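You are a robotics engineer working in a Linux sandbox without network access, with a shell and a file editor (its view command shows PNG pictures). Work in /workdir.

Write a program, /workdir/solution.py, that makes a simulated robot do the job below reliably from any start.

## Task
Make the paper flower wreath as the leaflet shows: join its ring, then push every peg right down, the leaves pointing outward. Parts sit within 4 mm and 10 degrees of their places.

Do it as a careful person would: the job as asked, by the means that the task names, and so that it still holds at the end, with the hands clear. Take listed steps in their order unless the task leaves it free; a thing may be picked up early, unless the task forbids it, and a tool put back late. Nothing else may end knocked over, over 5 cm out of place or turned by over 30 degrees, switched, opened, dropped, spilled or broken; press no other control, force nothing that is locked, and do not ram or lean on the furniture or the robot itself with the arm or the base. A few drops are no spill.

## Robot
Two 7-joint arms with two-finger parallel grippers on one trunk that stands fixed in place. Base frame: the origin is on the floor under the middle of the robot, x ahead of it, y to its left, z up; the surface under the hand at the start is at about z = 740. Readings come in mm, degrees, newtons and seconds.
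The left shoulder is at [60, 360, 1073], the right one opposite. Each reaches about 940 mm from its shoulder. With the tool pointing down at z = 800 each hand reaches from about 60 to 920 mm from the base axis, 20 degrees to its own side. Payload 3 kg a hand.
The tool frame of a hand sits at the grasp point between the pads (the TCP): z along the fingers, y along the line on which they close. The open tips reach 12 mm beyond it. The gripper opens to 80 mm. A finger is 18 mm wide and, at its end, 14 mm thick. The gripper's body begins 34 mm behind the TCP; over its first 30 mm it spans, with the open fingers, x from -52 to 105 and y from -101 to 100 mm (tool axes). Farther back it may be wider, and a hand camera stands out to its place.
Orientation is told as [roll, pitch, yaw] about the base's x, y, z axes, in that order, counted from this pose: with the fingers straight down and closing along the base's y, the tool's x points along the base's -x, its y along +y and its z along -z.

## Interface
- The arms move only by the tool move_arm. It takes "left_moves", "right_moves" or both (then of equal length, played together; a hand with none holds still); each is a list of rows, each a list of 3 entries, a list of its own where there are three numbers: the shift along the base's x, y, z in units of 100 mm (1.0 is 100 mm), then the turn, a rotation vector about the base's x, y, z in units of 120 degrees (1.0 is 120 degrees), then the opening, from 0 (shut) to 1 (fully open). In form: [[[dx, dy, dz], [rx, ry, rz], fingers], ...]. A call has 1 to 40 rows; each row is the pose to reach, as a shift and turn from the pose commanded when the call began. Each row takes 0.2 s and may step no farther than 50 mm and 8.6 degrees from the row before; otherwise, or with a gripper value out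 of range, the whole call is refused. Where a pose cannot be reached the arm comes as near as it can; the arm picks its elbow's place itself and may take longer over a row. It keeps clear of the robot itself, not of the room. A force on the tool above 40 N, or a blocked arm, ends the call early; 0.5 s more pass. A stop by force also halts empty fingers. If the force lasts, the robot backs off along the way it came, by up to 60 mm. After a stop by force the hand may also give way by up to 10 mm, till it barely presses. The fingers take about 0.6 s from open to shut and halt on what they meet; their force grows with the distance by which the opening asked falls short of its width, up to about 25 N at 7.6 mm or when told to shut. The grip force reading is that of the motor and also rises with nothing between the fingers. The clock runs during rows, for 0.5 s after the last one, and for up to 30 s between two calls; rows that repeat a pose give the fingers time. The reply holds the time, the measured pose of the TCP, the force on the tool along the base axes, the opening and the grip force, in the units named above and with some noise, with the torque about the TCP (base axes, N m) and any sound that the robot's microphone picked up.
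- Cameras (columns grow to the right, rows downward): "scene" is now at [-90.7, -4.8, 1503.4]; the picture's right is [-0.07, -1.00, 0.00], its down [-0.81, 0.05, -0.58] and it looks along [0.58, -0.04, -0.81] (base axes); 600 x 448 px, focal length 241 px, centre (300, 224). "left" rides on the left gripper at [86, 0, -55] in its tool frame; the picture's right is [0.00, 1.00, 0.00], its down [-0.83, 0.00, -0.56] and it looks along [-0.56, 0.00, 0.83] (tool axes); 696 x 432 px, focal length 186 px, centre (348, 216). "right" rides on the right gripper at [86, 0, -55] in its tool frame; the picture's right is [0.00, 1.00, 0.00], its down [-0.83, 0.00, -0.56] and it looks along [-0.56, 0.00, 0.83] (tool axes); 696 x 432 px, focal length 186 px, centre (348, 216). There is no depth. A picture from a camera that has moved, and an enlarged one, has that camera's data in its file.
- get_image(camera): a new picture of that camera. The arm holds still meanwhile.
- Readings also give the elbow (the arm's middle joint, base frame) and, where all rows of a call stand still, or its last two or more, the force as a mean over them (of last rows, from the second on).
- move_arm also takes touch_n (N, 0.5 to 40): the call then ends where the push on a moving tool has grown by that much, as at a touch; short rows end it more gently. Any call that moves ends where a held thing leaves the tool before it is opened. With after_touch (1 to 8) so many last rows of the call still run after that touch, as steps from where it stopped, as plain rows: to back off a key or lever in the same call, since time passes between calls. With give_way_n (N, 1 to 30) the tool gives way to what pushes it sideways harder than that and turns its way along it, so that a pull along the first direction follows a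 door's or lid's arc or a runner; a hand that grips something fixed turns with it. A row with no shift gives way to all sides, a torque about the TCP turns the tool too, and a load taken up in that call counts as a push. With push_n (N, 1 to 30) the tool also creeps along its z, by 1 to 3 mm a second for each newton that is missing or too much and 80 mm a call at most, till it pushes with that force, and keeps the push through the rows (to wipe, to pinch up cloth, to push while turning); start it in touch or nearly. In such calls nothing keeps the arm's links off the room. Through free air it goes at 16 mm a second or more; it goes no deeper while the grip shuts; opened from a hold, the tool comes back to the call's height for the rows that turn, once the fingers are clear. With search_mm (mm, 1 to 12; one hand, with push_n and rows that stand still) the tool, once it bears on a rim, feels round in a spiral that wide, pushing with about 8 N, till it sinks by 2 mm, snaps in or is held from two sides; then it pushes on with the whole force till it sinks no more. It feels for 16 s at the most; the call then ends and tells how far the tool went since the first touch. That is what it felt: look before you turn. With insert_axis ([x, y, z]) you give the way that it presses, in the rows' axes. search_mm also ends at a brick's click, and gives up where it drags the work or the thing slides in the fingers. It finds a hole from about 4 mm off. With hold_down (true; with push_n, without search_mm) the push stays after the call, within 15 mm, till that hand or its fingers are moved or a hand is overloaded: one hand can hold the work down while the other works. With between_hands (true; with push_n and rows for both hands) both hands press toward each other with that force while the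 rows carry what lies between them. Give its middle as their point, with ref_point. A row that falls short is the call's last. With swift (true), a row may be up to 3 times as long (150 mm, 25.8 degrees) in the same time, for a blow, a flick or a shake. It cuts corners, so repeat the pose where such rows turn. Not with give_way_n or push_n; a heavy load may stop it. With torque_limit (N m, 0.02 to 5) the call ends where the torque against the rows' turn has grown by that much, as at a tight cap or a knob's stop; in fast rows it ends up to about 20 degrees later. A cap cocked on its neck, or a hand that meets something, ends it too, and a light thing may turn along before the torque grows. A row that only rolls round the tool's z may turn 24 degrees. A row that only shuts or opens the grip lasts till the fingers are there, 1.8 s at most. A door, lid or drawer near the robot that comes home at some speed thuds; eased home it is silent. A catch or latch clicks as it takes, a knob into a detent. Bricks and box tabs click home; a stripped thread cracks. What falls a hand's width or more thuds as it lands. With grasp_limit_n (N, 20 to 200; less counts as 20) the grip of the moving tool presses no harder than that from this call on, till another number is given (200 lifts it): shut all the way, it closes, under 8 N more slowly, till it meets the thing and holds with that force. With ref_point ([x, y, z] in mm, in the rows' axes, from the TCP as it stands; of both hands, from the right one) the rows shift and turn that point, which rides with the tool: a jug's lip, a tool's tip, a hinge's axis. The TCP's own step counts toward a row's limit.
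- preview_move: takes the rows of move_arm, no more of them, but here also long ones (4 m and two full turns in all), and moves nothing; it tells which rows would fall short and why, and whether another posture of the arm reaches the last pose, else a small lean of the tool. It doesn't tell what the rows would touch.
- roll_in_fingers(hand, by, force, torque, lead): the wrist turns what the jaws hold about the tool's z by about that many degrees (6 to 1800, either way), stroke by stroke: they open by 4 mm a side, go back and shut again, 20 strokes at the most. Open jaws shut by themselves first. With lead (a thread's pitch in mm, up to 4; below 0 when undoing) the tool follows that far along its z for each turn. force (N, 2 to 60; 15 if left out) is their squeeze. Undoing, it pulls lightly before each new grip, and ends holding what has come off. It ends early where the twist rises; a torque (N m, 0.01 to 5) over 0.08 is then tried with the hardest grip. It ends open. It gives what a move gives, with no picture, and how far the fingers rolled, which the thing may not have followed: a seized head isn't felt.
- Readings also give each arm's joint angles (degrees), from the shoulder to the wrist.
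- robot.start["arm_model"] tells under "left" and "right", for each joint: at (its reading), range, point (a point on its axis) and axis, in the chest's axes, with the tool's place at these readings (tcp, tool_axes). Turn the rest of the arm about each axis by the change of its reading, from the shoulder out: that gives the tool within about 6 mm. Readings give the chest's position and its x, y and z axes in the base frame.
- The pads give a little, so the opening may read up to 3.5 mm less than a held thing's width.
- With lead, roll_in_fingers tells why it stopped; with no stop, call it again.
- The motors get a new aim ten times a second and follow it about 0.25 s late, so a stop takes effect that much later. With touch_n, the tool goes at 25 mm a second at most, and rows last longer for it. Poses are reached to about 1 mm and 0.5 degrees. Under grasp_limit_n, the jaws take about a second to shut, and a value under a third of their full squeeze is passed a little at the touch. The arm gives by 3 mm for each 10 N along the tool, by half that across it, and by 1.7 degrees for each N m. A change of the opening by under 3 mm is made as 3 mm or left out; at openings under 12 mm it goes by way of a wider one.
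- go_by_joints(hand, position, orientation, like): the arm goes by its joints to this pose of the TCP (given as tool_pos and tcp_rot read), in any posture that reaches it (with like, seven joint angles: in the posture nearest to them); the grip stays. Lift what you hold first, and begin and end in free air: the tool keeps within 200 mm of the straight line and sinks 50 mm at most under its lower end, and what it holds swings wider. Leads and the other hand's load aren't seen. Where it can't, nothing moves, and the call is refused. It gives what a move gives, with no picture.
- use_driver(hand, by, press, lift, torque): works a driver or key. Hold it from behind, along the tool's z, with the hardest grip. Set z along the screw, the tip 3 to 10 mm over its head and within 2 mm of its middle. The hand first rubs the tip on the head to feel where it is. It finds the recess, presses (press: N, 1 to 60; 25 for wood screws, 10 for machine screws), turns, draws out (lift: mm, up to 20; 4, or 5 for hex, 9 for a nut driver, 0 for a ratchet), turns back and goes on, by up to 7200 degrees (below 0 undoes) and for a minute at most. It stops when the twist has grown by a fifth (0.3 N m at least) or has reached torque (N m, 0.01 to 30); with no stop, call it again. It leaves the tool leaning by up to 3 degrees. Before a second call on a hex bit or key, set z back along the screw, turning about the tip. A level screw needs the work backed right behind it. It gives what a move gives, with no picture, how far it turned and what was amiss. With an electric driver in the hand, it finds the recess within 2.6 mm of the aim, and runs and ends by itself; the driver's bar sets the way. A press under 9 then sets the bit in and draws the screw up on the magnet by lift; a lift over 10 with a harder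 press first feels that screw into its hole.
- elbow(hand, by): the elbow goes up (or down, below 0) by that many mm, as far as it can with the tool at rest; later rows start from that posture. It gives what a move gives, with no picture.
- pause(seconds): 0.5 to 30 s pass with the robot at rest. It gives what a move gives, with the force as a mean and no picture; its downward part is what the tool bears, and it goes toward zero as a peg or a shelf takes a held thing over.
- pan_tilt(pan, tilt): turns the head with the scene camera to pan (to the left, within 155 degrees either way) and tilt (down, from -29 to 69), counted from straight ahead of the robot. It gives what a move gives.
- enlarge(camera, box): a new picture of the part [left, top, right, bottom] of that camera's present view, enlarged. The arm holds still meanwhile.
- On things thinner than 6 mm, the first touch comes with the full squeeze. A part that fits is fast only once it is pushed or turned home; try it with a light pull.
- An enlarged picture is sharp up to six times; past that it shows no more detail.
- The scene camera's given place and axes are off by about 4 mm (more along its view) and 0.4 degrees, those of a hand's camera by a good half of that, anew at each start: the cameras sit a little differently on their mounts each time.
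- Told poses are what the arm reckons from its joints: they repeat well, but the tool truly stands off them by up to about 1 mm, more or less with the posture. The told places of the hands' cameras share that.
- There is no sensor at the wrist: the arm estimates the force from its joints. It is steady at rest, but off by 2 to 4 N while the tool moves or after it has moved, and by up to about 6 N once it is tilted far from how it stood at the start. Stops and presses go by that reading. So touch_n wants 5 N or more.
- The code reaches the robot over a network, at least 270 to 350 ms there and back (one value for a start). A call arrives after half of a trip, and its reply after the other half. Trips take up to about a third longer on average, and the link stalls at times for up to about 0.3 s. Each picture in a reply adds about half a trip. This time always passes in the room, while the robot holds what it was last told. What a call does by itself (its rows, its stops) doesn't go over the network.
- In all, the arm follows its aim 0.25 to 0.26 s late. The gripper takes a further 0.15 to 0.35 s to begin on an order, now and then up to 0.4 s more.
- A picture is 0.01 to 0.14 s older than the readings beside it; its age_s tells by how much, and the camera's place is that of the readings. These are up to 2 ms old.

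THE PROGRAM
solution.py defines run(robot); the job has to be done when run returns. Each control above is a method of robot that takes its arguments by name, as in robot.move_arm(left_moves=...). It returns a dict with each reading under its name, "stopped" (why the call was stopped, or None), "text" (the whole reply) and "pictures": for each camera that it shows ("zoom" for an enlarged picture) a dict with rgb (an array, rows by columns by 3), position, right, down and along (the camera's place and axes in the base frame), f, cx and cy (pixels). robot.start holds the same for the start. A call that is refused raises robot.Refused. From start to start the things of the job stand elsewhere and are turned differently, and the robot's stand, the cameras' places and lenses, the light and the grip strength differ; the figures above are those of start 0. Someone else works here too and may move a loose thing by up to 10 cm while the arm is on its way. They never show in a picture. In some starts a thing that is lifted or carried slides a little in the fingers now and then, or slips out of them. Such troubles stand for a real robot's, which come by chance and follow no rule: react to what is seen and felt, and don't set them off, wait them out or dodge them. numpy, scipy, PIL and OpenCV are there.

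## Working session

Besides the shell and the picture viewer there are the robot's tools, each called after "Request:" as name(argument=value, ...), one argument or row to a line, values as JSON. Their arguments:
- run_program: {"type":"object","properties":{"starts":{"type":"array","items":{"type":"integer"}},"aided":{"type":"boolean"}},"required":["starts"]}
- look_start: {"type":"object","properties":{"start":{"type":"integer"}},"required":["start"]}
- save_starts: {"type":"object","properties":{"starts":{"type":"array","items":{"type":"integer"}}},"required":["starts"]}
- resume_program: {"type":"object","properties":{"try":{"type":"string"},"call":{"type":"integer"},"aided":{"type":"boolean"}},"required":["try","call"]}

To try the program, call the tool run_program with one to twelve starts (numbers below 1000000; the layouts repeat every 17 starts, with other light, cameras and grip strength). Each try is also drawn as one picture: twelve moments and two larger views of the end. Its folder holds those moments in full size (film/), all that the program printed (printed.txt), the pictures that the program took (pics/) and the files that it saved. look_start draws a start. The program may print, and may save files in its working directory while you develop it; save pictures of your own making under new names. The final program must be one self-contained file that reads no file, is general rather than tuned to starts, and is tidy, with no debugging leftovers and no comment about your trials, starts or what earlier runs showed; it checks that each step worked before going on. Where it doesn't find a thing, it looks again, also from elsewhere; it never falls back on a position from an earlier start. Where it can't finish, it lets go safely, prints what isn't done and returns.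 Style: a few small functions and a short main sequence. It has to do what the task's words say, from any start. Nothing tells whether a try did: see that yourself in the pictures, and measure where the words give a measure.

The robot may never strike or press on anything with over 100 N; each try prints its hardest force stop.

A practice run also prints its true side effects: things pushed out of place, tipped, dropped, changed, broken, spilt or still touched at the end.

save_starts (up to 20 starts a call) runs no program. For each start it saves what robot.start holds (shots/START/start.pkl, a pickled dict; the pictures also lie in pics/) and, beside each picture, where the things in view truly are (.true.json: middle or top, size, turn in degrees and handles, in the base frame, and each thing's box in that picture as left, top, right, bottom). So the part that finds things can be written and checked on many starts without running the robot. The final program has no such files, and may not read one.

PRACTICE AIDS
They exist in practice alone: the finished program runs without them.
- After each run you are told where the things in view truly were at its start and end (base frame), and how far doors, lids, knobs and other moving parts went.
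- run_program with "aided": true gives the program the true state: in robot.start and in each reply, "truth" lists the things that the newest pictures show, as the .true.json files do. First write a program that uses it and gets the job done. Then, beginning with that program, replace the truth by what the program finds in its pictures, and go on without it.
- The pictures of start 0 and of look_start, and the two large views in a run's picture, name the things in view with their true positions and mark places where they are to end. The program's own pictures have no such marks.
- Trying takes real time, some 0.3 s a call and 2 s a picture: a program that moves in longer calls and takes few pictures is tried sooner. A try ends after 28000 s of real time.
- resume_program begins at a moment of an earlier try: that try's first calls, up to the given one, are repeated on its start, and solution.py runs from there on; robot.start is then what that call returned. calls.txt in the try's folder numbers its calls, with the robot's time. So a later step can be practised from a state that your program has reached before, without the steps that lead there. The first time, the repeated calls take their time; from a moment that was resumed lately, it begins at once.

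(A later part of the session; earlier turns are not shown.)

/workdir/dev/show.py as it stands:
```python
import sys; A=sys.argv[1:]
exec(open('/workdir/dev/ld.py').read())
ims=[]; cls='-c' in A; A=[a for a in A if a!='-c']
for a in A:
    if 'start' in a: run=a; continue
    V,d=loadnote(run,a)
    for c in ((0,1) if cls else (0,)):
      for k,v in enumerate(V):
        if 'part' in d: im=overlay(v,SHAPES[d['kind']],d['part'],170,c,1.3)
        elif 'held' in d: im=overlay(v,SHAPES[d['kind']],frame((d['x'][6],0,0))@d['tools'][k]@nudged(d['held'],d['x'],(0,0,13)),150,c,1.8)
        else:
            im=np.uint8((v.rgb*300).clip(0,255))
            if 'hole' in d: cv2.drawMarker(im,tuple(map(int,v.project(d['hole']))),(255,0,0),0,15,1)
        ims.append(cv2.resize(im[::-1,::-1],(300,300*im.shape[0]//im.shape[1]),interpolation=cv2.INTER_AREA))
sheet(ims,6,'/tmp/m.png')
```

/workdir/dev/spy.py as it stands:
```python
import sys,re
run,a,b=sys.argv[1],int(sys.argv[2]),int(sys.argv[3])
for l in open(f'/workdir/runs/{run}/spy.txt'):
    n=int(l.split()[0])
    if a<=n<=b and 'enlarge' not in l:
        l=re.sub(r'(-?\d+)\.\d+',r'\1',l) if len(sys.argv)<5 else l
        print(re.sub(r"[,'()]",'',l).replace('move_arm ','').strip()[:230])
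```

```bash
cd /workdir; grep -v -E " (tap|ends|see_arc) " runs/021_start13/log.txt | cut -c1-220 | head -150
```

```text
1 c14 cal left 787 [454.83 -24.37 767.     0.    -0.    -0.06] [-0.69 -0.56 -1.62 -0.01 -0.21  0.18]
2 c23 cal right 801 [455.21 -25.16 767.     0.    -0.     0.12] [-0.9  -3.    1.75 -0.05 -0.01 -0.11]
3 c27 survey 3 spr[ 593. -385.] spr[ 614. -235.] spr[608. 284.] spr[605. 185.] zin[314.  47.] zin[296. 347.] zin[473. 257.] zin[398. 335.] mar[401. 260.] mar[326. 260.] mar[488.  98.] mar[341. 125.] bow[494. 413.]
4 c34 part left zinnia 1848.32 [320.41  50.74 748.37   0.     0.     0.  ] 0.0
5 c35 grasp 0.01 [320.41  50.74 781.37  45.     0.    -0.  ] [ 0.  0. 33.  0. -0. 45.] 46
6 c38 still 1257.26 [-0.62 -0.48]
7 c40 gap 46.0 18.6 [-0.39 -0.16 -0.43 -0.1  -0.3  -0.1 ]
8 c42 set_down [548.21 163.84 767.  ] [548.64 163.9  782.43  30.     0.24  -0.21] 0.0
9 c51 survey 3 spr[ 593. -385.] spr[ 614. -235.] spr[608. 284.] spr[605. 185.] zin[296. 347.] zin[539. 158.] zin[473. 257.] zin[398. 335.] mar[401. 260.] mar[323. 260.] mar[488.  98.] mar[341. 125.] bow[491. 413.]
10 c58 fit_ring 237 [-0.7   0.85 -0.32 -0.19]
11 c58 part left marigold 2376.86 [489.37  99.23 748.74   0.     0.     0.  ] 0.0
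12 c59 grasp 0.01 [489.37  99.23 781.74 -90.    -0.     0.  ] [  0.   0.  33.  -0.  -0. -90.] 46
13 c62 still 1662.55 [0.35 0.62]
14 c64 gap 45.5 17.8 [ 0.37  0.33  0.24 -0.    0.1   0.2 ]
15 c66 set_down [ 521.21 -193.16  767.  ] [ 521.54 -192.78  781.76  -90.      0.1    -0.  ] 0.0
16 c75 survey 3 spr[ 593. -385.] spr[ 614. -235.] spr[608. 284.] spr[608. 185.] zin[296. 347.] zin[539. 158.] zin[473. 257.] zin[398. 335.] mar[401. 260.] mar[ 518. -193.] mar[323. 260.] mar[341. 125.] bow[494. 413.]
23 c107 survey 2 spr[ 593. -385.] spr[ 614. -235.] spr[608. 284.] spr[605. 185.] zin[539. 158.] zin[296. 347.] zin[473. 257.] zin[398. 335.] mar[401. 260.] mar[ 518. -193.] mar[323. 260.] mar[341. 125.] bow[494. 413.]
30 c138 survey 1 spr[ 593. -385.] spr[ 614. -235.] spr[608. 284.] spr[605. 185.] zin[296. 347.] zin[539. 158.] zin[473. 257.] zin[398. 335.] mar[401. 260.] mar[ 518. -193.] mar[323. 260.] mar[341. 125.] bow[491. 413.]
44 c194 ring [ 0.2   0.29 -0.38  0.13 -0.15 -0.52]
45 c198 survey 0 spr[ 614. -235.] spr[ 593. -385.] spr[608. 284.] spr[608. 185.] zin[296. 347.] zin[539. 158.] zin[473. 257.] zin[398. 335.] mar[401. 260.] mar[ 518. -193.] mar[323. 260.] mar[341. 125.] bow[494. 413.]
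46 c205 part left sprig 1868.77 [618.   156.04 748.84 -11.14   5.88 110.16] 10.74
47 c206 grasp 8.16 [615.51 160.83 777.33 -69.47  -9.53  -4.95] [  0.   0.  29.   0.   0. 180.] 14
48 c209 still 1755.86 [-0.12  0.47]
49 c211 gap 14.2 18.4 [-0.14  0.27 -0.04 -0.39  0.06  0.01]
50 c222 held sprig 417.46 [-0.08 -0.12  1.02 -0.15  0.15 -0.09 -0.37]
51 c223 seat 0 4.22 [ 519.3    37.88  781.72 -135.31   -0.02   -0.32]
52 c226 hole 0.48 [0.  0.9 0. ]
56 c247 fit_ring 491 [-0.13  0.17 -0.23 -0.32]
57 c247 part left sprig 1153.14 [520.91  38.89 754.82  -2.13  -0.03  43.7 ] 2.08
58 c247 check [ 1.1  -1.08  1.12 -1.94  0.76 -0.67]
59 c252 survey 0 spr[ 593. -385.] spr[ 614. -235.] spr[608. 284.] zin[296. 347.] zin[473. 257.] zin[398. 335.] zin[452. 137.] mar[401. 260.] mar[ 518. -193.] mar[323. 260.] mar[341. 125.] bow[494. 413.]
60 c259 part right sprig 1450.12 [ 652.77 -240.57  740.32   -6.2     0.03  175.78] 4.04
61 c260 grasp 3.47 [ 650.73 -240.49  769.25  175.89   -0.16   -4.03] [-0.  0. 29. -0. -0. -0.] 14
62 c264 still 849.93 [1.09 0.1 ]
63 c266 gap 14.2 17.4 [ 0.3  -0.51  0.57 -0.05 -0.04  0.29]
64 c277 held sprig 460.48 [-1.44  0.61  0.16 -0.23  1.09 -0.41 -0.39]
65 c278 seat 3 4.01 [517.75 -89.31 781.99 -45.5   -0.61  -0.98]
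66 c282 hole 0.49 [ 1.  -0.7  0. ]
70 c297 fit_ring 403 [-0.67 -0.28  0.51 -0.42]
71 c297 part right sprig 982.63 [520.69 -88.24 754.96   3.34  -0.28 -45.48] 3.27
72 c297 check [ 1.23  1.33  1.26  3.11  0.99 -0.37]
73 c302 survey 0 spr[ 593. -385.] spr[608. 284.] zin[296. 347.] zin[473. 257.] zin[398. 335.] zin[452. 137.] mar[401. 260.] mar[ 518. -193.] mar[323. 260.] mar[341. 125.] bow[494. 413.]
74 c309 part left sprig 1579.0 [602.47 316.76 749.47   8.36   7.74 -74.62] 10.6
75 c310 grasp 3.62 [602.97 311.45 777.98 -74.84  10.55   0.99] [-0. -0. 29.  0. -0.  0.] 14
76 c313 still 1212.3 [-0.18  0.5 ]
77 c315 gap 14.2 17.2 [-1.14  0.24 -0.12 -0.   -0.05  0.12]
78 c325 held sprig 437.1 [-0.47  0.12  0.27 -0.71  0.65 -0.24 -0.29]
79 c326 seat 1 3.49 [ 391.4    39.81  782.57 -225.     -0.01    1.  ]
80 c330 hole 0.48 [-1.2  0.5  0. ]
84 c346 fit_ring 548 [ 0.06  0.49 -0.01 -0.27]
85 c346 part left sprig 1112.37 [390.69  39.92 756.41  -3.67   0.7  135.35] 2.93
86 c346 check [ 0.5   0.26  2.71 -0.59  2.87  0.52]
87 c351 survey 0 spr[ 593. -385.] zin[296. 347.] zin[473. 257.] zin[398. 335.] zin[452. 137.] mar[401. 260.] mar[ 518. -193.] mar[323. 260.] mar[341. 125.] bow[494. 413.]
88 c358 part right sprig 1491.55 [ 626.87 -372.81  740.49    5.71   -1.06 -143.85] 4.39
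89 c359 grasp 3.78 [ 624.66 -373.1   769.4    36.06    0.57   -4.36] [  0.  -0.  29.   0.  -0. 180.] 14
90 c362 still 1516.34 [-0.19 -0.31]
91 c364 gap 14.2 18.3 [0.38 0.28 0.07 0.01 0.06 0.13]
92 c373 held sprig 388.42 [-0.68 -0.12  0.17  0.37 -0.83  0.19 -0.26]
93 c374 seat 2 3.44 [389.98 -87.9  782.45  44.55   0.8   -0.29]
94 c377 hole 0.49 [ 1.  -0.8  0. ]
102 c444 held sprig 429.59 [-0.07  0.51 -0.65  0.47  1.52  2.24 -0.24]
103 c445 seat 2 2.96 [390.95 -88.13 783.13  42.3    0.07   1.11]
104 c448 hole 0.35 [-3.3 -4.7  0. ]
105 c450 SETBACK the right hand did not get to [388. -93. 804.] None
106 c452 set_down [ 434.21 -235.16  767.  ] [ 452.53 -262.89  778.43  -60.      0.93   -0.27] 0.14
107 c464 survey 0 spr[ 443. -229.] zin[296. 347.] zin[473. 257.] zin[398. 335.] zin[455. 140.] mar[401. 260.] mar[ 518. -193.] mar[323. 260.] mar[341. 125.] bow[491. 413.]
108 c471 part right sprig 1492.87 [ 453.94 -261.78  748.81  -10.21    5.99  107.  ] 10.18
109 c472 grasp 3.61 [ 451.91 -257.08  777.35  107.32   -9.35   -4.02] [-0.  0. 29. -0. -0.  0.] 14
110 c475 still 838.8 [ 0.09 -0.32]
111 c477 gap 14.2 17.4 [ 0.19  0.04 -0.42  0.21 -0.42  0.13]
112 c486 held sprig 506.58 [-1.69 -0.62  0.43 -1.35  1.93 -6.27 -0.23]
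113 c487 seat 2 3.88 [388.29 -93.46 782.74 231.    -2.53   0.72]
114 c490 hole 0.33 [-3.4 -7.   0. ]
115 c492 SETBACK the right hand did not get to [ 385. -100.  804.] None
116 c494 set_down [ 377.21 -301.16  767.  ] [ 390.23 -331.7   778.06  120.      1.38    1.84] 0.33
117 c505 survey 0 spr[ 383. -298.] zin[296. 347.] zin[473. 257.] zin[398. 335.] zin[452. 137.] mar[401. 260.] mar[ 518. -193.] mar[323. 260.] mar[341. 125.] bow[491. 413.]
118 c512 part right sprig 1448.25 [ 390.44 -331.44  748.77   -9.52    7.31  102.1 ] 10.47
119 c513 grasp 3.62 [ 389.19 -326.33  777.29  -77.59  -10.17   -2.48] [  0.   0.  29.   0.   0. 180.] 14
120 c516 still 1506.83 [-0.31 -0.75]
121 c518 gap 14.2 18.6 [ 0.07  0.33  0.08  0.26  0.07 -0.4 ]
122 c535 held sprig 365.87 [-2.81  0.31 -0.04 -0.6  -0.28  2.1  -0.32]
123 c536 seat 2 3.36 [ 382.51 -100.96  782.64   43.16   -0.48   -0.75]
124 c539 hole 0.37 [2.9 5.6 0. ]
125 c541 SETBACK the right hand did not get to [385. -95. 804.] None
126 c543 set_down [ 491.21 -292.16  767.  ] [ 489.43 -260.96  777.96   90.      0.16   -0.65] 0.22
127 c566 survey 0 spr[ 488. -289.] zin[461. 122.] zin[476. 257.] zin[401. 338.] zin[299. 350.] mar[ 518. -193.] mar[341. 125.] mar[401. 260.] mar[326. 260.] bow[494. 410.]
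128 c573 part right sprig 1620.07 [ 490.41 -258.71  748.88   10.59    6.06  -89.62] 10.99
129 c574 grasp 3.64 [ 488.96 -264.05  777.35   90.08   10.61   -2.88] [  0.   0.  29.   0.   0. 180.] 14
130 c577 still 1493.17 [ 0.09 -0.69]
131 c579 gap 14.2 17.8 [-0.27  0.23 -0.62 -0.4   0.01  0.15]
132 c588 held sprig 399.73 [-0.9  -0.41  0.62 -2.06 -0.1   0.07 -0.36]
133 c589 seat 2 3.76 [387.39 -94.12 782.7   44.65  -1.11  -1.24]
134 c592 hole 0.38 [0.6 0.6 0. ]
135 c594 SETBACK the right hand did not get to [388. -94. 804.] None
136 c596 set_down [ 413.21 -232.16  767.  ] [ 380.72 -223.99  778.    165.      1.63   -0.33] 0.0
137 c620 survey 0 spr[ 413. -229.] zin[458. 125.] zin[476. 257.] zin[401. 338.] zin[299. 350.] mar[ 518. -193.] mar[341. 125.] mar[401. 257.] mar[326. 260.] bow[494. 410.]
138 c627 part right sprig 1394.66 [ 382.91 -223.45  748.22    0.73   10.08  -15.03] 10.08
139 c628 grasp 3.61 [ 387.89 -224.48  776.77  164.93    2.04    9.87] [  0.  -0.  29.   0.  -0. 180.] 14
140 c632 still 1497.01 [0.07 0.11]
141 c634 gap 14.5 17.3 [-0.54  0.05 -0.24  0.05 -0.04  0.28]
142 c644 held sprig 386.42 [ 0.21 -0.4   1.51 -0.62  0.34 -0.33 -0.4 ]
143 c645 seat 2 4.99 [389.45 -92.87 781.42  44.92  -0.69  -0.26]
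144 c648 hole 0.04 [  6.4 -10.7   0. ]
145 c648 SETBACK the hole for the sprig is not in sight None
146 c650 set_down [ 485.21 -304.16  767.  ] [ 515.41 -321.84  776.72  -30.     -0.43    0.59] 0.0
147 c673 survey 0 spr[ 485. -301.] zin[461. 122.] zin[476. 257.] zin[401. 338.] zin[299. 350.] mar[ 518. -193.] mar[341. 125.] mar[401. 257.] mar[326. 260.] bow[494. 407.]
148 c680 part right sprig 1703.67 [ 514.37 -320.21  749.2   -15.67    1.93  149.78] 11.64
149 c681 grasp 3.66 [ 508.94 -318.04  777.61  -29.54   -4.32  -10.81] [  0.   0.  29.   0.  -0. 180.] 14
150 c684 still 1534.8 [-0.42 -0.35]
151 c686 gap 14.2 17.7 [ 0.12  0.38 -0.62  0.07  0.13 -0.1 ]
152 c695 held sprig 409.33 [-0.49 -0.25 -0.09  0.76 -0.97  0.37 -0.25]
153 c696 seat 2 2.64 [388.16 -94.03 783.4   44.59   1.08  -0.11]
154 c699 hole 0.48 [-0.9 -1.7  0. ]
158 c714 fit_ring 302 [ 2.08 -1.95 -2.2  -0.36]
159 c714 part right sprig 630.17 [ 387.53  -95.55  756.5     3.94    1.31 -136.45] 3.24
160 c714 check [0.71 0.77 2.8  0.17 3.23 0.84]
161 c719 survey 0 zin[296. 347.] zin[473. 257.] zin[398. 335.] zin[452. 137.] mar[401. 260.] mar[ 518. -193.] mar[323. 260.] mar[341. 125.] bow[491. 413.]
162 c727 part left zinnia 1254.66 [ 477.78  133.47  789.67 -101.52 -106.23    6.25] 146.72
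163 c728 grasp 50.6 [466.17 141.75 767.93 -53.18 -13.93   4.36] [  0.     0.    26.    36.44 136.   -13.26] 46
164 c731 still 945.34 [-0.01 -0.24]
165 c732 SETBACK the fingers met something beside the zinnia stopped in row 6 (left hand): the force on the tool changed by as much as was asked; the commanded pose now lies on the row's line, as far along as the tool go
166 c738 survey 0 zin[296. 347.] zin[473. 257.] zin[398. 335.] zin[455. 140.] mar[ 518. -193.] mar[401. 260.] mar[323. 260.] mar[341. 125.] bow[494. 413.]
167 c745 part left zinnia 1269.13 [ 478.06  133.23  789.23 -153.13  -16.81   33.92] 146.77
168 c746 grasp 47.33 [466.56 141.64 767.48 -57.45 -15.49   6.85] [ -0.     0.    26.   118.88  91.22 -43.27] 46
169 c749 still 931.51 [-0.48 -0.68]
170 c750 SETBACK the fingers met something beside the zinnia stopped in row 5 (left hand): the force on the tool changed by as much as was asked; the commanded pose now lies on the row's line, as far along as the tool go
171 c757 survey 0 zin[296. 347.] zin[473. 257.] zin[398. 335.] zin[455. 140.] mar[401. 260.] mar[ 518. -193.] mar[323. 260.] mar[341. 125.] bow[494. 413.]
172 c764 part left zinnia 1271.81 [480.22 262.15 749.17   0.     0.     0.  ] 0.0
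173 c765 grasp 2.05 [ 480.22  262.15  782.17 -180.      0.      0.  ] [  0.   0.  33.   0.  -0. 180.] 46
174 c768 still 1080.3 [1.   0.22]
175 c770 gap 46.2 17.4 [ 0.58 -0.05 -0.23 -0.3  -0.1  -0.  ]
176 c780 held zinnia 574.81 [ 0.72  0.05  0.79 -0.16  0.27  0.   -0.07]
177 c781 seat 1 0.95 [ 487.27   49.22  786.14 -202.33   -0.19   -0.11]
178 c785 hole 0.44 [0.5 1.8 0. ]
182 c803 fit_ring 512 [-0.07 -0.4   0.2   0.14]
183 c803 part left zinnia 1579.58 [487.75  51.32 753.26   0.     0.     0.  ] 0.0
184 c803 check [  0.61   0.12  -0.44   0.     0.   -67.87]
185 c808 survey 0 zin[296. 347.] zin[398. 335.] zin[455. 140.] mar[401. 260.] mar[ 518. -193.] mar[323. 260.] mar[341. 125.] bow[494. 413.]
186 c815 part left zinnia 1264.79 [ 477.78  133.44  789.48  -13.32 -148.91  -22.57] 146.56
187 c816 grasp 50.59 [466.09 141.71 767.78 -63.65 -18.23  11.64] [  0.     0.    26.   -71.59 124.01  26.06] 46
188 c819 still 949.53 [ 0.06 -1.13]
189 c820 SETBACK the fingers met something beside the zinnia stopped in row 5 (left hand): the force on the tool changed by as much as was asked; the commanded pose now lies on the row's line, as far along as the tool go
190 c827 survey 0 zin[296. 347.] zin[398. 335.] zin[455. 140.] mar[401. 260.] mar[ 518. -193.] mar[326. 260.] mar[341. 125.] bow[494. 413.]
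191 c834 part left zinnia 1028.39 [ 477.47  133.44  789.89   -5.07 -150.65  -24.84] 147.06
192 c835 grasp 46.42 [466.01 141.71 768.07 -58.56 -16.31   7.49] [  0.     0.    26.   -71.59 124.01  26.06] 46
193 c838 still 965.81 [ 0.11 -0.53]
194 c839 SETBACK the fingers met something beside the zinnia stopped in row 6 (left hand): the force on the tool changed by as much as was asked; the commanded pose now lies on the row's line, as far along as the tool go
195 c845 survey 0 zin[296. 347.] zin[398. 335.] zin[452. 137.] mar[401. 260.] mar[ 518. -193.] mar[323. 260.] mar[341. 125.] bow[494. 413.]
196 c852 part left zinnia 1763.23 [402.35 340.43 749.28   0.     0.     0.  ] 0.0
197 c853 grasp 0.82 [402.35 340.43 782.28 -75.    -0.    -0.  ] [  0.   0.  33.  -0.  -0. -75.] 46
```

```bash
cd /workdir; sed -n 94,105p runs/021_start13/log.txt | cut -c1-200; python3 dev/spy.py 021_start13 374 450 x | cut -c1-200 | awk 'NR<26 || NR>60'
```

```text
94 c377 hole 0.49 [ 1.  -0.8  0. ]
95 c385 tap 9.5 0.35 [0.95 0.5 ] [-2.9, -1.5, 13.4]
96 c396 tap 9.5 0.44 [2.5  0.19] [1.5, -1.9, 13.0]
97 c407 tap 9.5 0.45 [0.92 1.63] [-2.7, -3.6, 18.4]
98 c418 tap 9.5 0.55 [-0.41  2.16] [-2.3, -3.6, 16.6]
99 c425 tap 9.5 2.55 [-0.05  0.29] [2.4, -2.5, 10.9]
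100 c428 tap 9.5 2.65 [-0.9  -1.82] [-1.3, -3.8, 9.1]
101 c435 tap 9.5 2.64 [ 1.13 -1.86] [0.8, -4.3, 11.0]
102 c444 held sprig 429.59 [-0.07  0.51 -0.65  0.47  1.52  2.24 -0.24]
103 c445 seat 2 2.96 [390.95 -88.13 783.13  42.3    0.07   1.11]
104 c448 hole 0.35 [-3.3 -4.7  0. ]
105 c450 SETBACK the right hand did not get to [388. -93. 804.] None
374 preview_move None r 6 None None None None None None [] every row is in reach
375 preview_move None r 5 None None None None None None [] every row is in reach
376 626.8 r 18 [452.0 -27.0 850.2] [0.2 -0.8 44.6] [1.2 -1.0 -1.0] 14.0 17.0 [174.1 -236.1 1352.9] [53 17 -12 135 8 28 -10]
378 628.9 r 3 [391.8 -88.5 849.4] [0.5 -0.7 44.2] [2.3 1.3 0.3] 14.0 17.6 [143.0 -280.0 1378.9] [54 6 -14 152 5 22 -9]
379 630.3 r 3 [390.7 -88.4 804.4] [0.2 -0.9 44.7] [1.8 -0.4 -0.4] 14.0 18.0 [167.1 -243.1 1358.1] [54 15 -12 150 13 15 -15]
380 631.4 r 1 [390.7 -88.3 797.8] [0.6 -0.6 44.7] [1.7 -0.9 0.0] 14.0 18.0 [171.9 -239.1 1354.9] [53 16 -11 150 14 14 -16]
381 632.5 r 1 [390.5 -88.7 798.8] [0.6 -0.6 44.7] [1.4 -0.4 -0.2] 14.0 17.9 [170.9 -240.0 1355.9] [53 16 -11 150 14 14 -16]
382 633.5 r 1 [391.0 -89.2 798.8] [0.6 -0.6 44.7] [0.0 -0.3 -2.5] 14.0 17.4 [170.9 -240.0 1355.9] [53 16 -11 150 14 14 -16]
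383 634.6 r 1 [392.0 -88.8 799.1] [0.6 -0.6 44.7] [-1.3 -0.5 -3.1] 14.0 17.9 [172.2 -240.0 1355.0] [53 16 -11 150 14 15 -16]
384 635.6 r 1 [391.1 -88.9 799.1] [0.6 -0.6 44.7] [-0.2 -1.0 -3.3] 14.0 17.6 [171.0 -240.0 1355.9] [53 16 -11 150 14 14 -16]
385 637.3 r 4 [392.0 -88.3 795.4] [0.6 -0.8 44.7] [-2.9 -1.5 13.4] 14.0 17.9 [174.1 -236.9 1353.0] [52 16 -10 150 15 14 -17]
386 638.4 r 1 [391.9 -88.4 795.5] [0.6 -0.8 44.7] [0.0 1.0 3.9] 14.0 17.0 [174.1 -236.9 1353.0] [52 16 -10 150 15 14 -17]
387 639.7 r 1 [391.9 -89.4 796.6] [0.4 -0.8 44.3] [0.8 -1.7 -1.8] 14.0 16.7 [172.9 -238.0 1353.9] [53 16 -11 150 14 14 -16]
388 640.8 r 1 [392.9 -89.2 797.8] [0.4 -0.8 44.3] [1.3 -1.5 -2.4] 14.0 17.2 [172.0 -239.1 1355.1] [53 16 -11 150 14 14 -16]
389 641.8 r 1 [392.4 -87.9 798.3] [0.4 -0.7 44.3] [1.9 -2.3 -3.1] 14.0 17.3 [172.0 -239.1 1355.1] [53 16 -11 150 14 14 -15]
390 642.9 r 1 [392.1 -88.2 798.8] [0.4 -0.8 44.3] [1.7 -2.0 -2.6] 14.0 17.4 [170.8 -239.1 1355.1] [53 16 -11 150 14 14 -15]
391 643.9 r 1 [393.1 -89.4 798.6] [0.4 -0.8 44.3] [1.4 -0.9 -2.8] 14.0 17.0 [172.0 -239.1 1355.0] [53 16 -11 150 14 14 -16]
392 645.0 r 1 [393.1 -89.4 798.6] [0.4 -0.8 44.3] [1.3 -0.8 -2.8] 14.0 17.6 [172.0 -239.1 1355.0] [53 16 -11 150 14 14 -16]
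393 646.1 r 1 [392.1 -88.4 798.5] [0.4 -0.8 44.3] [1.6 -0.7 -1.7] 14.0 17.8 [172.0 -239.1 1355.0] [53 16 -11 150 14 14 -15]
394 647.1 r 1 [392.1 -88.4 798.5] [0.4 -0.8 44.3] [1.7 -0.6 -1.6] 14.0 17.7 [172.0 -239.1 1355.0] [53 16 -11 150 14 14 -15]
395 648.2 r 1 [393.2 -88.2 799.7] [0.4 -0.8 44.3] [1.8 -1.4 -0.6] 14.0 17.4 [171.0 -240.0 1355.9] [53 16 -11 150 14 14 -15]
396 649.9 r 4 [393.4 -88.6 795.3] [0.4 -1.0 44.3] [1.5 -1.9 13.0] 14.0 17.4 [173.9 -236.9 1353.1] [52 16 -10 150 14 13 -16]
397 650.9 r 1 [393.1 -88.5 795.5] [0.3 -0.9 44.3] [3.1 -1.6 4.6] 14.0 16.9 [173.9 -236.9 1353.1] [52 16 -10 150 14 14 -16]
398 652.0 r 1 [391.7 -87.3 797.7] [0.4 -0.7 44.8] [2.6 0.4 -0.3] 14.0 17.7 [172.0 -238.0 1355.0] [53 16 -11 150 14 14 -16]
399 653.1 r 1 [391.4 -87.3 797.6] [0.4 -0.8 44.8] [2.4 0.4 -0.9] 14.0 17.7 [172.0 -238.0 1355.0] [53 16 -11 150 14 14 -16]
435 695.4 r 4 [392.0 -90.7 793.1] [0.4 -1.1 44.8] [0.8 -4.3 11.0] 14.0 17.5 [176.1 -238.0 1353.1] [51 17 -9 150 14 13 -16]
436 696.6 r 2 [391.5 -90.7 795.8] [0.5 -0.9 44.8] [2.0 -0.1 -1.4] 14.0 17.3 [175.1 -240.0 1354.1] [51 16 -9 150 14 13 -16]
437 699.1 r 8 [454.9 -24.9 855.6] [15.1 0.0 -0.2] [0.1 -2.3 -2.2] 14.0 17.7 [170.9 -241.1 1356.1] [52 15 -11 138 40 22 5]
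438 702.5 l 12 [454.5 164.5 904.6] [0.3 0.0 -90.2] [-0.3 -0.5 -0.5] 79.8 0.1 [127.1 325.0 1391.2] [16 -1 11 149 0 32 -64]
440 706.3 r 12 [455.3 -24.9 855.3] [0.0 -14.9 89.6] [1.6 -1.5 -0.6] 14.0 17.4 [185.9 -258.9 1357.1] [36 15 4 138 32 19 -78]
442 710.1 r 12 [455.3 -25.1 854.8] [-15.1 0.0 179.9] [0.7 0.3 0.1] 14.0 18.0 [201.0 -278.0 1355.8] [20 16 19 139 23 18 -162]
444 713.9 l 12 [690.4 359.6 1080.2] [-0.3 0.2 0.0] [-1.1 -0.2 -0.8] 79.8 0.0 [216.9 356.0 1358.9] [3 14 -4 99 1 68 -1]
445 preview_move None r 6 None None None None None None [] every row is in reach
446 preview_move None r 5 None None None None None None [] every row is in reach
447 719.5 r 18 [454.0 -30.2 849.7] [0.9 0.9 42.4] [1.1 -2.1 -1.1] 14.0 17.6 [170.1 -229.1 1350.8] [58 17 -18 134 12 31 -11]
449 721.7 r 4 [386.9 -93.0 850.2] [0.9 0.9 42.4] [2.2 -0.1 0.6] 14.0 17.8 [139.0 -280.0 1380.1] [59 6 -19 152 7 24 -8]
450 723.2 r 3 [389.6 -92.3 809.2] [0.6 0.5 41.9] [2.4 -2.7 13.2] 14.0 17.8 [161.0 -244.2 1361.0] [57 14 -16 150 14 17 -13]
```

```bash
cd /workdir; python3 dev/show.py 021_start13 94 104 114 124 134 144 154 80 66 52 178 162 88; ls runs/021_start13 | grep -v '^n[0-9]'; cat runs/021_start13/printed.txt | tail -30
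```

```text
calls.txt
film
film.png
log.txt
pics
printed.txt
solution.py
spy.txt
Trying again: the right hand did not get to [388. -93. 804.].
Trying again: the right hand did not get to [ 385. -100.  804.].
Trying again: the right hand did not get to [385. -95. 804.].
Trying again: the right hand did not get to [388. -94. 804.].
Trying again: the hole for the sprig is not in sight.
Trying again: the fingers met something beside the zinnia.
Trying again: the fingers met something beside the zinnia.
Trying again: the fingers met something beside the zinnia.
Trying again: the fingers met something beside the zinnia.
Trying again: the fingers met something beside the zinnia.
Trying again: the fingers met something beside the zinnia.
Trying again: the fingers met something beside the zinnia.
Trying again: the fingers met something beside the zinnia.
Trying again: the fingers met something beside the zinnia.
Trying again: the fingers met something beside the zinnia.
Trying again: the fingers met something beside the zinnia.
Trying again: the fingers met something beside the zinnia.
Trying again: the fingers met something beside the zinnia.
Trying again: the fingers met something beside the zinnia.
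Not in place: zinnia, marigold, marigold, marigold, marigold, bow
```

View /tmp/m.png

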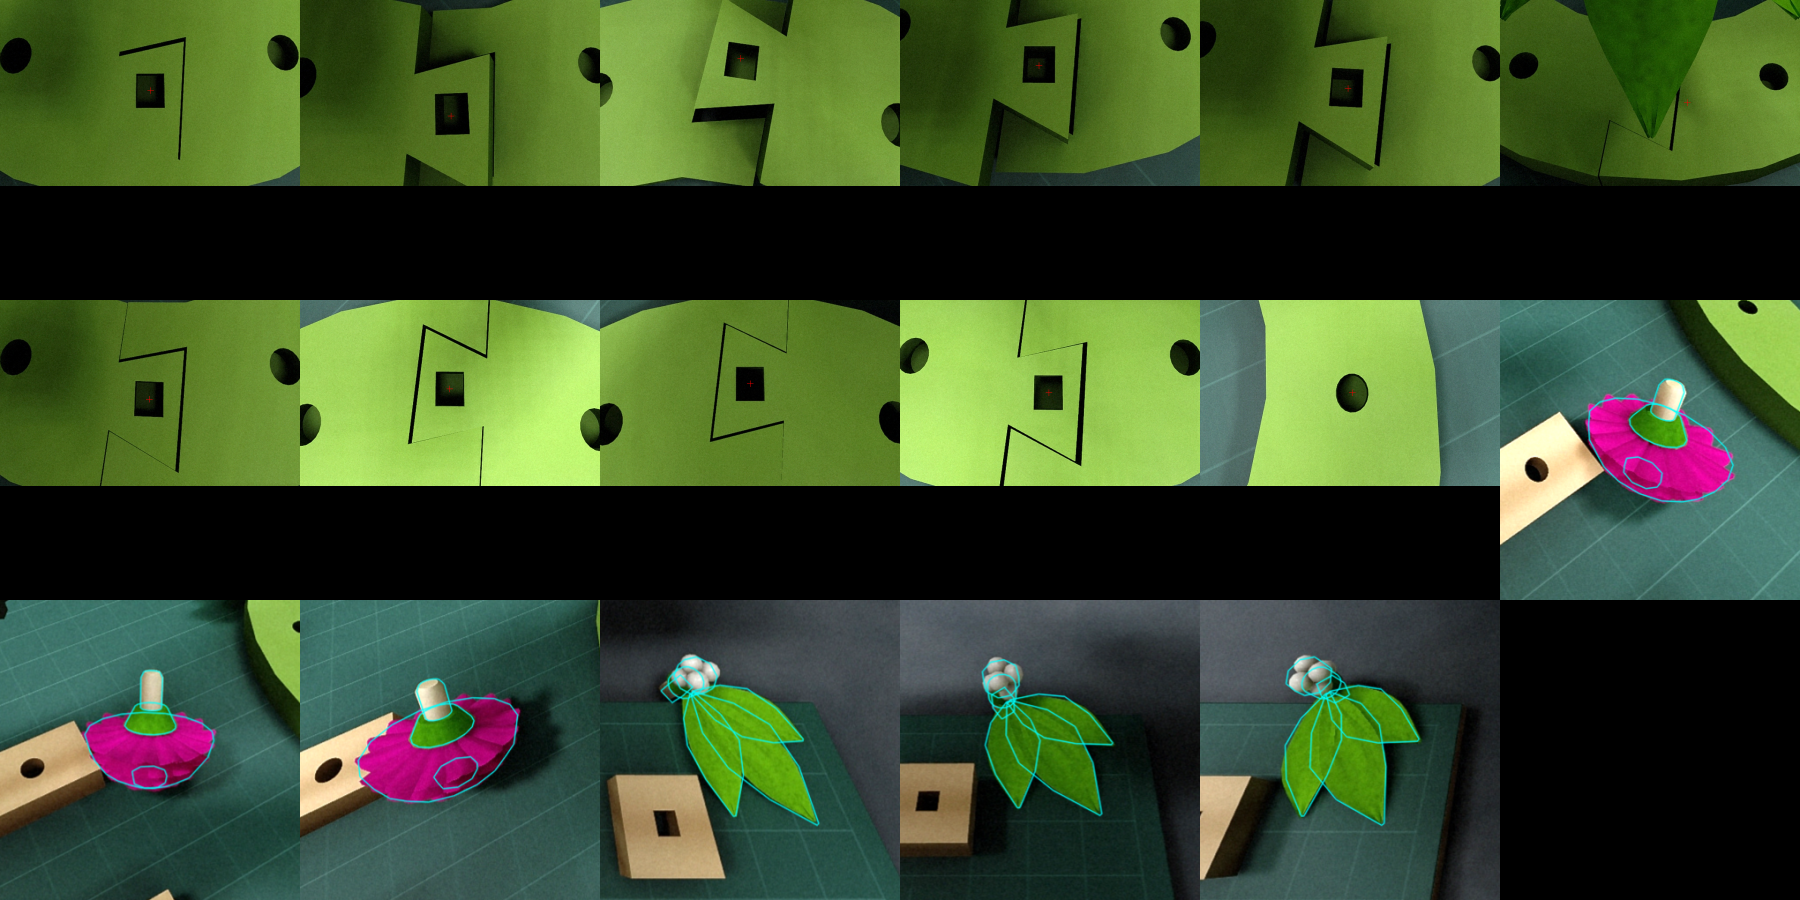

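```bash
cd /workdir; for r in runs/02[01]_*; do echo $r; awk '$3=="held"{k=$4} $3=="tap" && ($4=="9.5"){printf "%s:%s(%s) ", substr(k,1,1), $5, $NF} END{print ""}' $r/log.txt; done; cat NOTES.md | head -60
```

```text
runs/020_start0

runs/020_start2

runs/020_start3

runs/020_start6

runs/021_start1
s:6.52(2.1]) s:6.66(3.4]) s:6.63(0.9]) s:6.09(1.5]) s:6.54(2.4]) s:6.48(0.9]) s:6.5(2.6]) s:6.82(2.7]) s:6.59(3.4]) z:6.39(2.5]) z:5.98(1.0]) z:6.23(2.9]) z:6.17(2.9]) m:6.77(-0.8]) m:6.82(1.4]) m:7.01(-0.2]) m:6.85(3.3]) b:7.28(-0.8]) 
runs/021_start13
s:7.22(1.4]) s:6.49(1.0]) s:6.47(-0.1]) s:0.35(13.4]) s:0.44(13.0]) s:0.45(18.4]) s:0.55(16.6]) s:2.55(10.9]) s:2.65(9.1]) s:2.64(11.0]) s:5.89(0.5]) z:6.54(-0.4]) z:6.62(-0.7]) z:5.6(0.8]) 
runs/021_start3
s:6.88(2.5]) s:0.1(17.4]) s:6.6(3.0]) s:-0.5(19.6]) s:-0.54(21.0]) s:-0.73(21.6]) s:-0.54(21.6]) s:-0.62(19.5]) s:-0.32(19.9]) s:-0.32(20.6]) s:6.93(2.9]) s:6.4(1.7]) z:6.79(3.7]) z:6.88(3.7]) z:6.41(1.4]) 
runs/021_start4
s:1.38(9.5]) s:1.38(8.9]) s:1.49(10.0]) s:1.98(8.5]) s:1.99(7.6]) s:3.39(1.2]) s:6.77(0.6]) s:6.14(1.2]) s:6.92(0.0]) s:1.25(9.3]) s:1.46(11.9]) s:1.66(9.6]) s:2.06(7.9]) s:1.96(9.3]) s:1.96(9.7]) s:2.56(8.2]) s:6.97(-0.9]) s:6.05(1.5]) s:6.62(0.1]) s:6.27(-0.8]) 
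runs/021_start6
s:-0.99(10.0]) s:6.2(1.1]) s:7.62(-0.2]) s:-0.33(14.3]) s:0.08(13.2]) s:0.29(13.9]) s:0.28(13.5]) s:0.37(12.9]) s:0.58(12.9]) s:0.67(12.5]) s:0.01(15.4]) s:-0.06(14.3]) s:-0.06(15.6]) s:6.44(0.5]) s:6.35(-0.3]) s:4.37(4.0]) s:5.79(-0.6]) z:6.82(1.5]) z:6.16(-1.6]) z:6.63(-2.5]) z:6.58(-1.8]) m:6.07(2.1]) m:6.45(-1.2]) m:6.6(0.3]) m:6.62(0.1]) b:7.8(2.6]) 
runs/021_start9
```

```bash
cd /workdir; grep -v -E " (ends|see_arc) " runs/021_start4/log.txt | awk '$1>40' | grep -v -E "tap [0-9] [0-9]+ [0-9]+ " | cut -c1-170 | head -90
```

```text
41 c186 tap 9.5 1.98 [0.14 1.63] [-1.9, -2.2, 8.5]
42 c197 tap 9.5 1.99 [-1.12  0.55] [0.5, -1.3, 7.6]
43 c201 tap 9.5 3.39 [-0.02 -1.21] [1.2, 0.3, 1.2]
44 c207 tap 9.5 6.77 [ 0.48 -1.47] [1.0, 0.2, 0.6]
45 c208 tap 4.5 11.08 [ 0.62 -1.13] [1.0, 0.0, 0.8]
46 c209 tap 8 14.18 [ 0.32 -1.03] [-3.5, -2.7, 9.5]
47 c218 fit_ring 464 [ 0.95 -0.01  0.16  1.  ]
48 c218 part right sprig 1077.65 [622.7  -38.36 756.09   3.28  -0.2  -45.99] 3.2
49 c218 check [ 1.46  1.79  2.39  3.03  1.04 -1.11]
50 c223 survey 0 spr[ 682. -338.] spr[697. 415.] spr[703. 289.] zin[394.  85.] zin[457. 196.] zin[493. 388.] zin[415. 385.] mar[577. 235.] mar[499. 313.] mar[418. 310.] m
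51 c230 part left sprig 1156.48 [690.63 261.94 750.47   8.75  24.09  52.94] 24.72
52 c231 grasp 5.91 [702.66 263.4  776.81  53.8   -2.98  24.53] [ 0.  0. 29. -0. -0.  0.] 14
53 c234 still 1169.46 [ 0.85 -0.73]
54 c236 gap 14.4 18.7 [-0.08  0.25  0.29 -0.24  0.08  0.06]
55 c248 held sprig 439.85 [-1.19  0.65  1.09 -0.34  1.05 -1.03  1.18]
56 c249 seat 0 5.19 [621.2   88.57 781.34  46.09   1.1   -0.26]
57 c252 hole 0.48 [-0.7  1.3  0. ]
58 c261 tap 9.5 6.14 [-0.43 -0.06] [-0.9, -0.8, 1.2]
59 c262 tap 4.5 10.34 [-0.43 -0.16] [0.0, -0.6, 1.8]
60 c263 tap 8 11.54 [ 0.07 -0.59] [-7.3, 1.4, 16.5]
61 c272 fit_ring 384 [ 0.12  0.68 -0.37 -0.65]
62 c272 part left sprig 1218.11 [621.48  89.77 754.93  -2.82  -0.15  45.  ] 2.75
63 c272 check [ 1.08 -1.05  1.23 -2.6   0.91  0.26]
64 c277 survey 0 spr[ 682. -338.] spr[697. 415.] zin[394.  85.] zin[457. 196.] zin[493. 388.] zin[415. 385.] mar[577. 235.] mar[499. 313.] mar[418. 310.] mar[385. 220.] b
65 c285 part right sprig 2135.42 [ 673.14 -301.32  752.05    2.24   -0.92  -90.25] 2.18
66 c286 grasp 5.09 [ 672.12 -301.74  781.03  -90.26    0.83   -2.01] [ 0.  0. 29. -0. -0. -0.] 14
67 c289 still 1183.03 [0.19 0.24]
68 c291 gap 14.4 18.2 [ 0.24 -0.42 -0.08 -0.19 -0.13 -0.25]
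69 c301 held sprig 432.5 [-1.31  0.2  -1.97 -1.22 -1.44  0.12 -0.57]
70 c302 seat 2 1.99 [490.84 -36.81 784.71 224.87  -0.08  -1.92]
71 c305 hole 0.46 [-0.2 -0.9  0. ]
72 c317 tap 9.5 6.92 [-0.13 -0.24] [0.5, -1.8, 0.0]
73 c318 tap 4.5 11.72 [-0.23 -0.64] [1.5, -1.8, -0.2]
74 c319 tap 8 14.1 [1.16 0.56] [-0.6, -1.4, 14.0]
75 c329 fit_ring 368 [-0.55 -0.39  0.25  1.65]
76 c329 part right sprig 1141.95 [ 491.11  -37.37  757.39    2.16    2.43 -134.33] 2.56
77 c329 check [ 0.29 -1.19  3.69 -1.12  2.3   0.65]
78 c329 SETBACK the sprig does not sit right None
79 c334 survey 0 spr[697. 415.] spr[466. -74.] zin[394.  85.] zin[457. 196.] zin[493. 388.] zin[415. 385.] mar[577. 235.] mar[499. 313.] mar[418. 310.] mar[385. 220.] bow
80 c341 fit_ring 356 [ 0.91 -0.67 -0.07  1.09]
81 c341 part right sprig 874.92 [ 491.62  -37.83  757.67    2.45    4.   -135.22] 3.67
82 c342 grasp 5.32 [491.29 -39.91 790.6  224.72   3.63  -0.58] [ 0.  0. 33.  0. -0. -0.] 14
83 c345 still 983.4 [0.21 0.39]
84 c347 gap 14.1 19.5 [ 0.01  0.29  0.19 -0.08 -0.16  0.17]
85 c358 held sprig 479.97 [-0.99 -0.9  -3.86 -1.25 -3.75 -0.31 -0.56]
86 c359 seat 2 0.48 [491.69 -40.88 790.27 225.06   1.6   -3.47]
87 c362 hole 0.45 [-0.5  1.2  0. ]
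88 c368 tap 9.5 1.25 [1.33 1.42] [0.3, -0.6, 9.3]
89 c374 tap 9.5 1.46 [2.32 0.95] [1.0, -2.0, 11.9]
90 c381 tap 9.5 1.66 [1.82 2.55] [2.3, -1.4, 9.6]
91 c392 tap 9.5 2.06 [0.49 2.38] [2.4, 0.2, 7.9]
92 c401 tap 9.5 1.96 [-0.67  1.34] [0.4, -1.0, 9.3]
93 c408 tap 9.5 1.96 [ 0.49 -0.32] [1.8, -0.9, 9.7]
94 c414 tap 9.5 2.56 [ 2.08 -0.21] [2.2, -0.1, 8.2]
95 c425 held sprig 595.21 [  5.18   1.18   1.22   1.09 -20.02  -1.49  -1.11]
96 c426 seat 2 4.27 [488.81 -41.03 788.62 226.31  16.74 -16.66]
97 c429 hole 0.41 [-0.3 -0.6  0. ]
98 c433 tap 9.5 6.97 [-0.4  -0.11] [-0.2, -0.7, -0.9]
99 c434 tap 4.5 11.36 [-0.16 -0.17] [1.8, -0.2, 0.5]
100 c435 tap 8 14.34 [0.77 0.67] [1.9, -0.8, 10.5]
101 c445 fit_ring 468 [ 0.01 -0.68  0.31  1.13]
102 c445 part right sprig 1095.37 [ 491.51  -38.92  757.62    2.78    1.9  -134.65] 2.65
103 c445 check [ 0.65 -0.82  3.92 -0.54  2.59  0.08]
104 c445 SETBACK the sprig does not sit right None
105 c450 survey 0 spr[697. 415.] spr[466. -77.] zin[394.  85.] zin[457. 196.] zin[493. 388.] zin[415. 385.] mar[577. 235.] mar[499. 313.] mar[418. 310.] mar[385. 220.] bo
106 c457 part left sprig 1466.16 [723.47 398.3  741.3   12.35  25.3  153.94] 20.29
107 c458 grasp 5.02 [729.65 406.23 768.5  -23.89 -16.    12.48] [ -0.   0.  29.   0.   0. 180.] 14
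108 c461 still 1713.31 [ 0.31 -0.13]
109 c463 gap 14.4 18.8 [0.19 0.37 0.09 0.05 0.15 0.23]
110 c474 held sprig 339.78 [-0.94  0.21 -0.07  0.97 -1.15  0.07  0.9 ]
111 c475 seat 1 3.51 [491.21  88.98 782.66 -45.06  -0.05  -1.37]
112 c478 hole 0.49 [0.2 2.3 0. ]
113 c482 tap 9.5 6.05 [-0.42 -0.36] [-0.6, -0.4, 1.5]
114 c483 tap 4.5 10.35 [-0.62 -0.66] [1.4, -0.7, 2.0]
115 c484 tap 8 12.85 [ 0.32 -1.17] [-3.6, -1.4, 14.6]
116 c493 fit_ring 270 [-0.28  0.03 -0.51 -0.03]
117 c493 part left sprig 1152.38 [491.94  91.05 755.89  -2.38   0.53 134.66] 1.91
118 c493 check [ 0.69  0.11  2.19 -0.34  1.88 -0.05]
119 c498 survey 0 spr[466. -74.] zin[394.  85.] zin[457. 196.] zin[493. 388.] zin[415. 385.] mar[577. 235.] mar[499. 313.] mar[418. 310.] mar[385. 220.] bow[613. 391.]
120 c505 fit_ring 432 [ 0.03 -2.3   0.11  1.23]
121 c505 part right sprig 1004.11 [ 491.44  -38.92  757.53    2.7     2.24 -134.71] 2.75
122 c506 grasp 4.14 [490.79 -40.16 786.5  225.25   2.44  -1.28] [ 0.  0. 29.  0. -0. -0.] 14
123 c510 still 978.74 [0.17 0.37]
124 c512 gap 14.1 19.1 [ 0.06 -0.32 -0.29  0.09  0.07  0.13]
125 c523 held sprig 455.02 [-1.23 -0.31 -4.21 -0.81 -2.85  0.24 -0.69]
126 c524 seat 2 0.96 [490.28 -39.89 787.12 224.47   1.54  -2.58]
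127 c527 hole 0.45 [0.5 0.4 0. ]
128 c532 tap 9.5 6.62 [-0.    0.02] [1.5, 0.7, 0.1]
129 c533 tap 4.5 10.32 [-0.2  -0.18] [0.7, -1.2, 0.1]
130 c534 tap 8 14.32 [1.02 0.86] [1.6, -2.0, 9.9]
```

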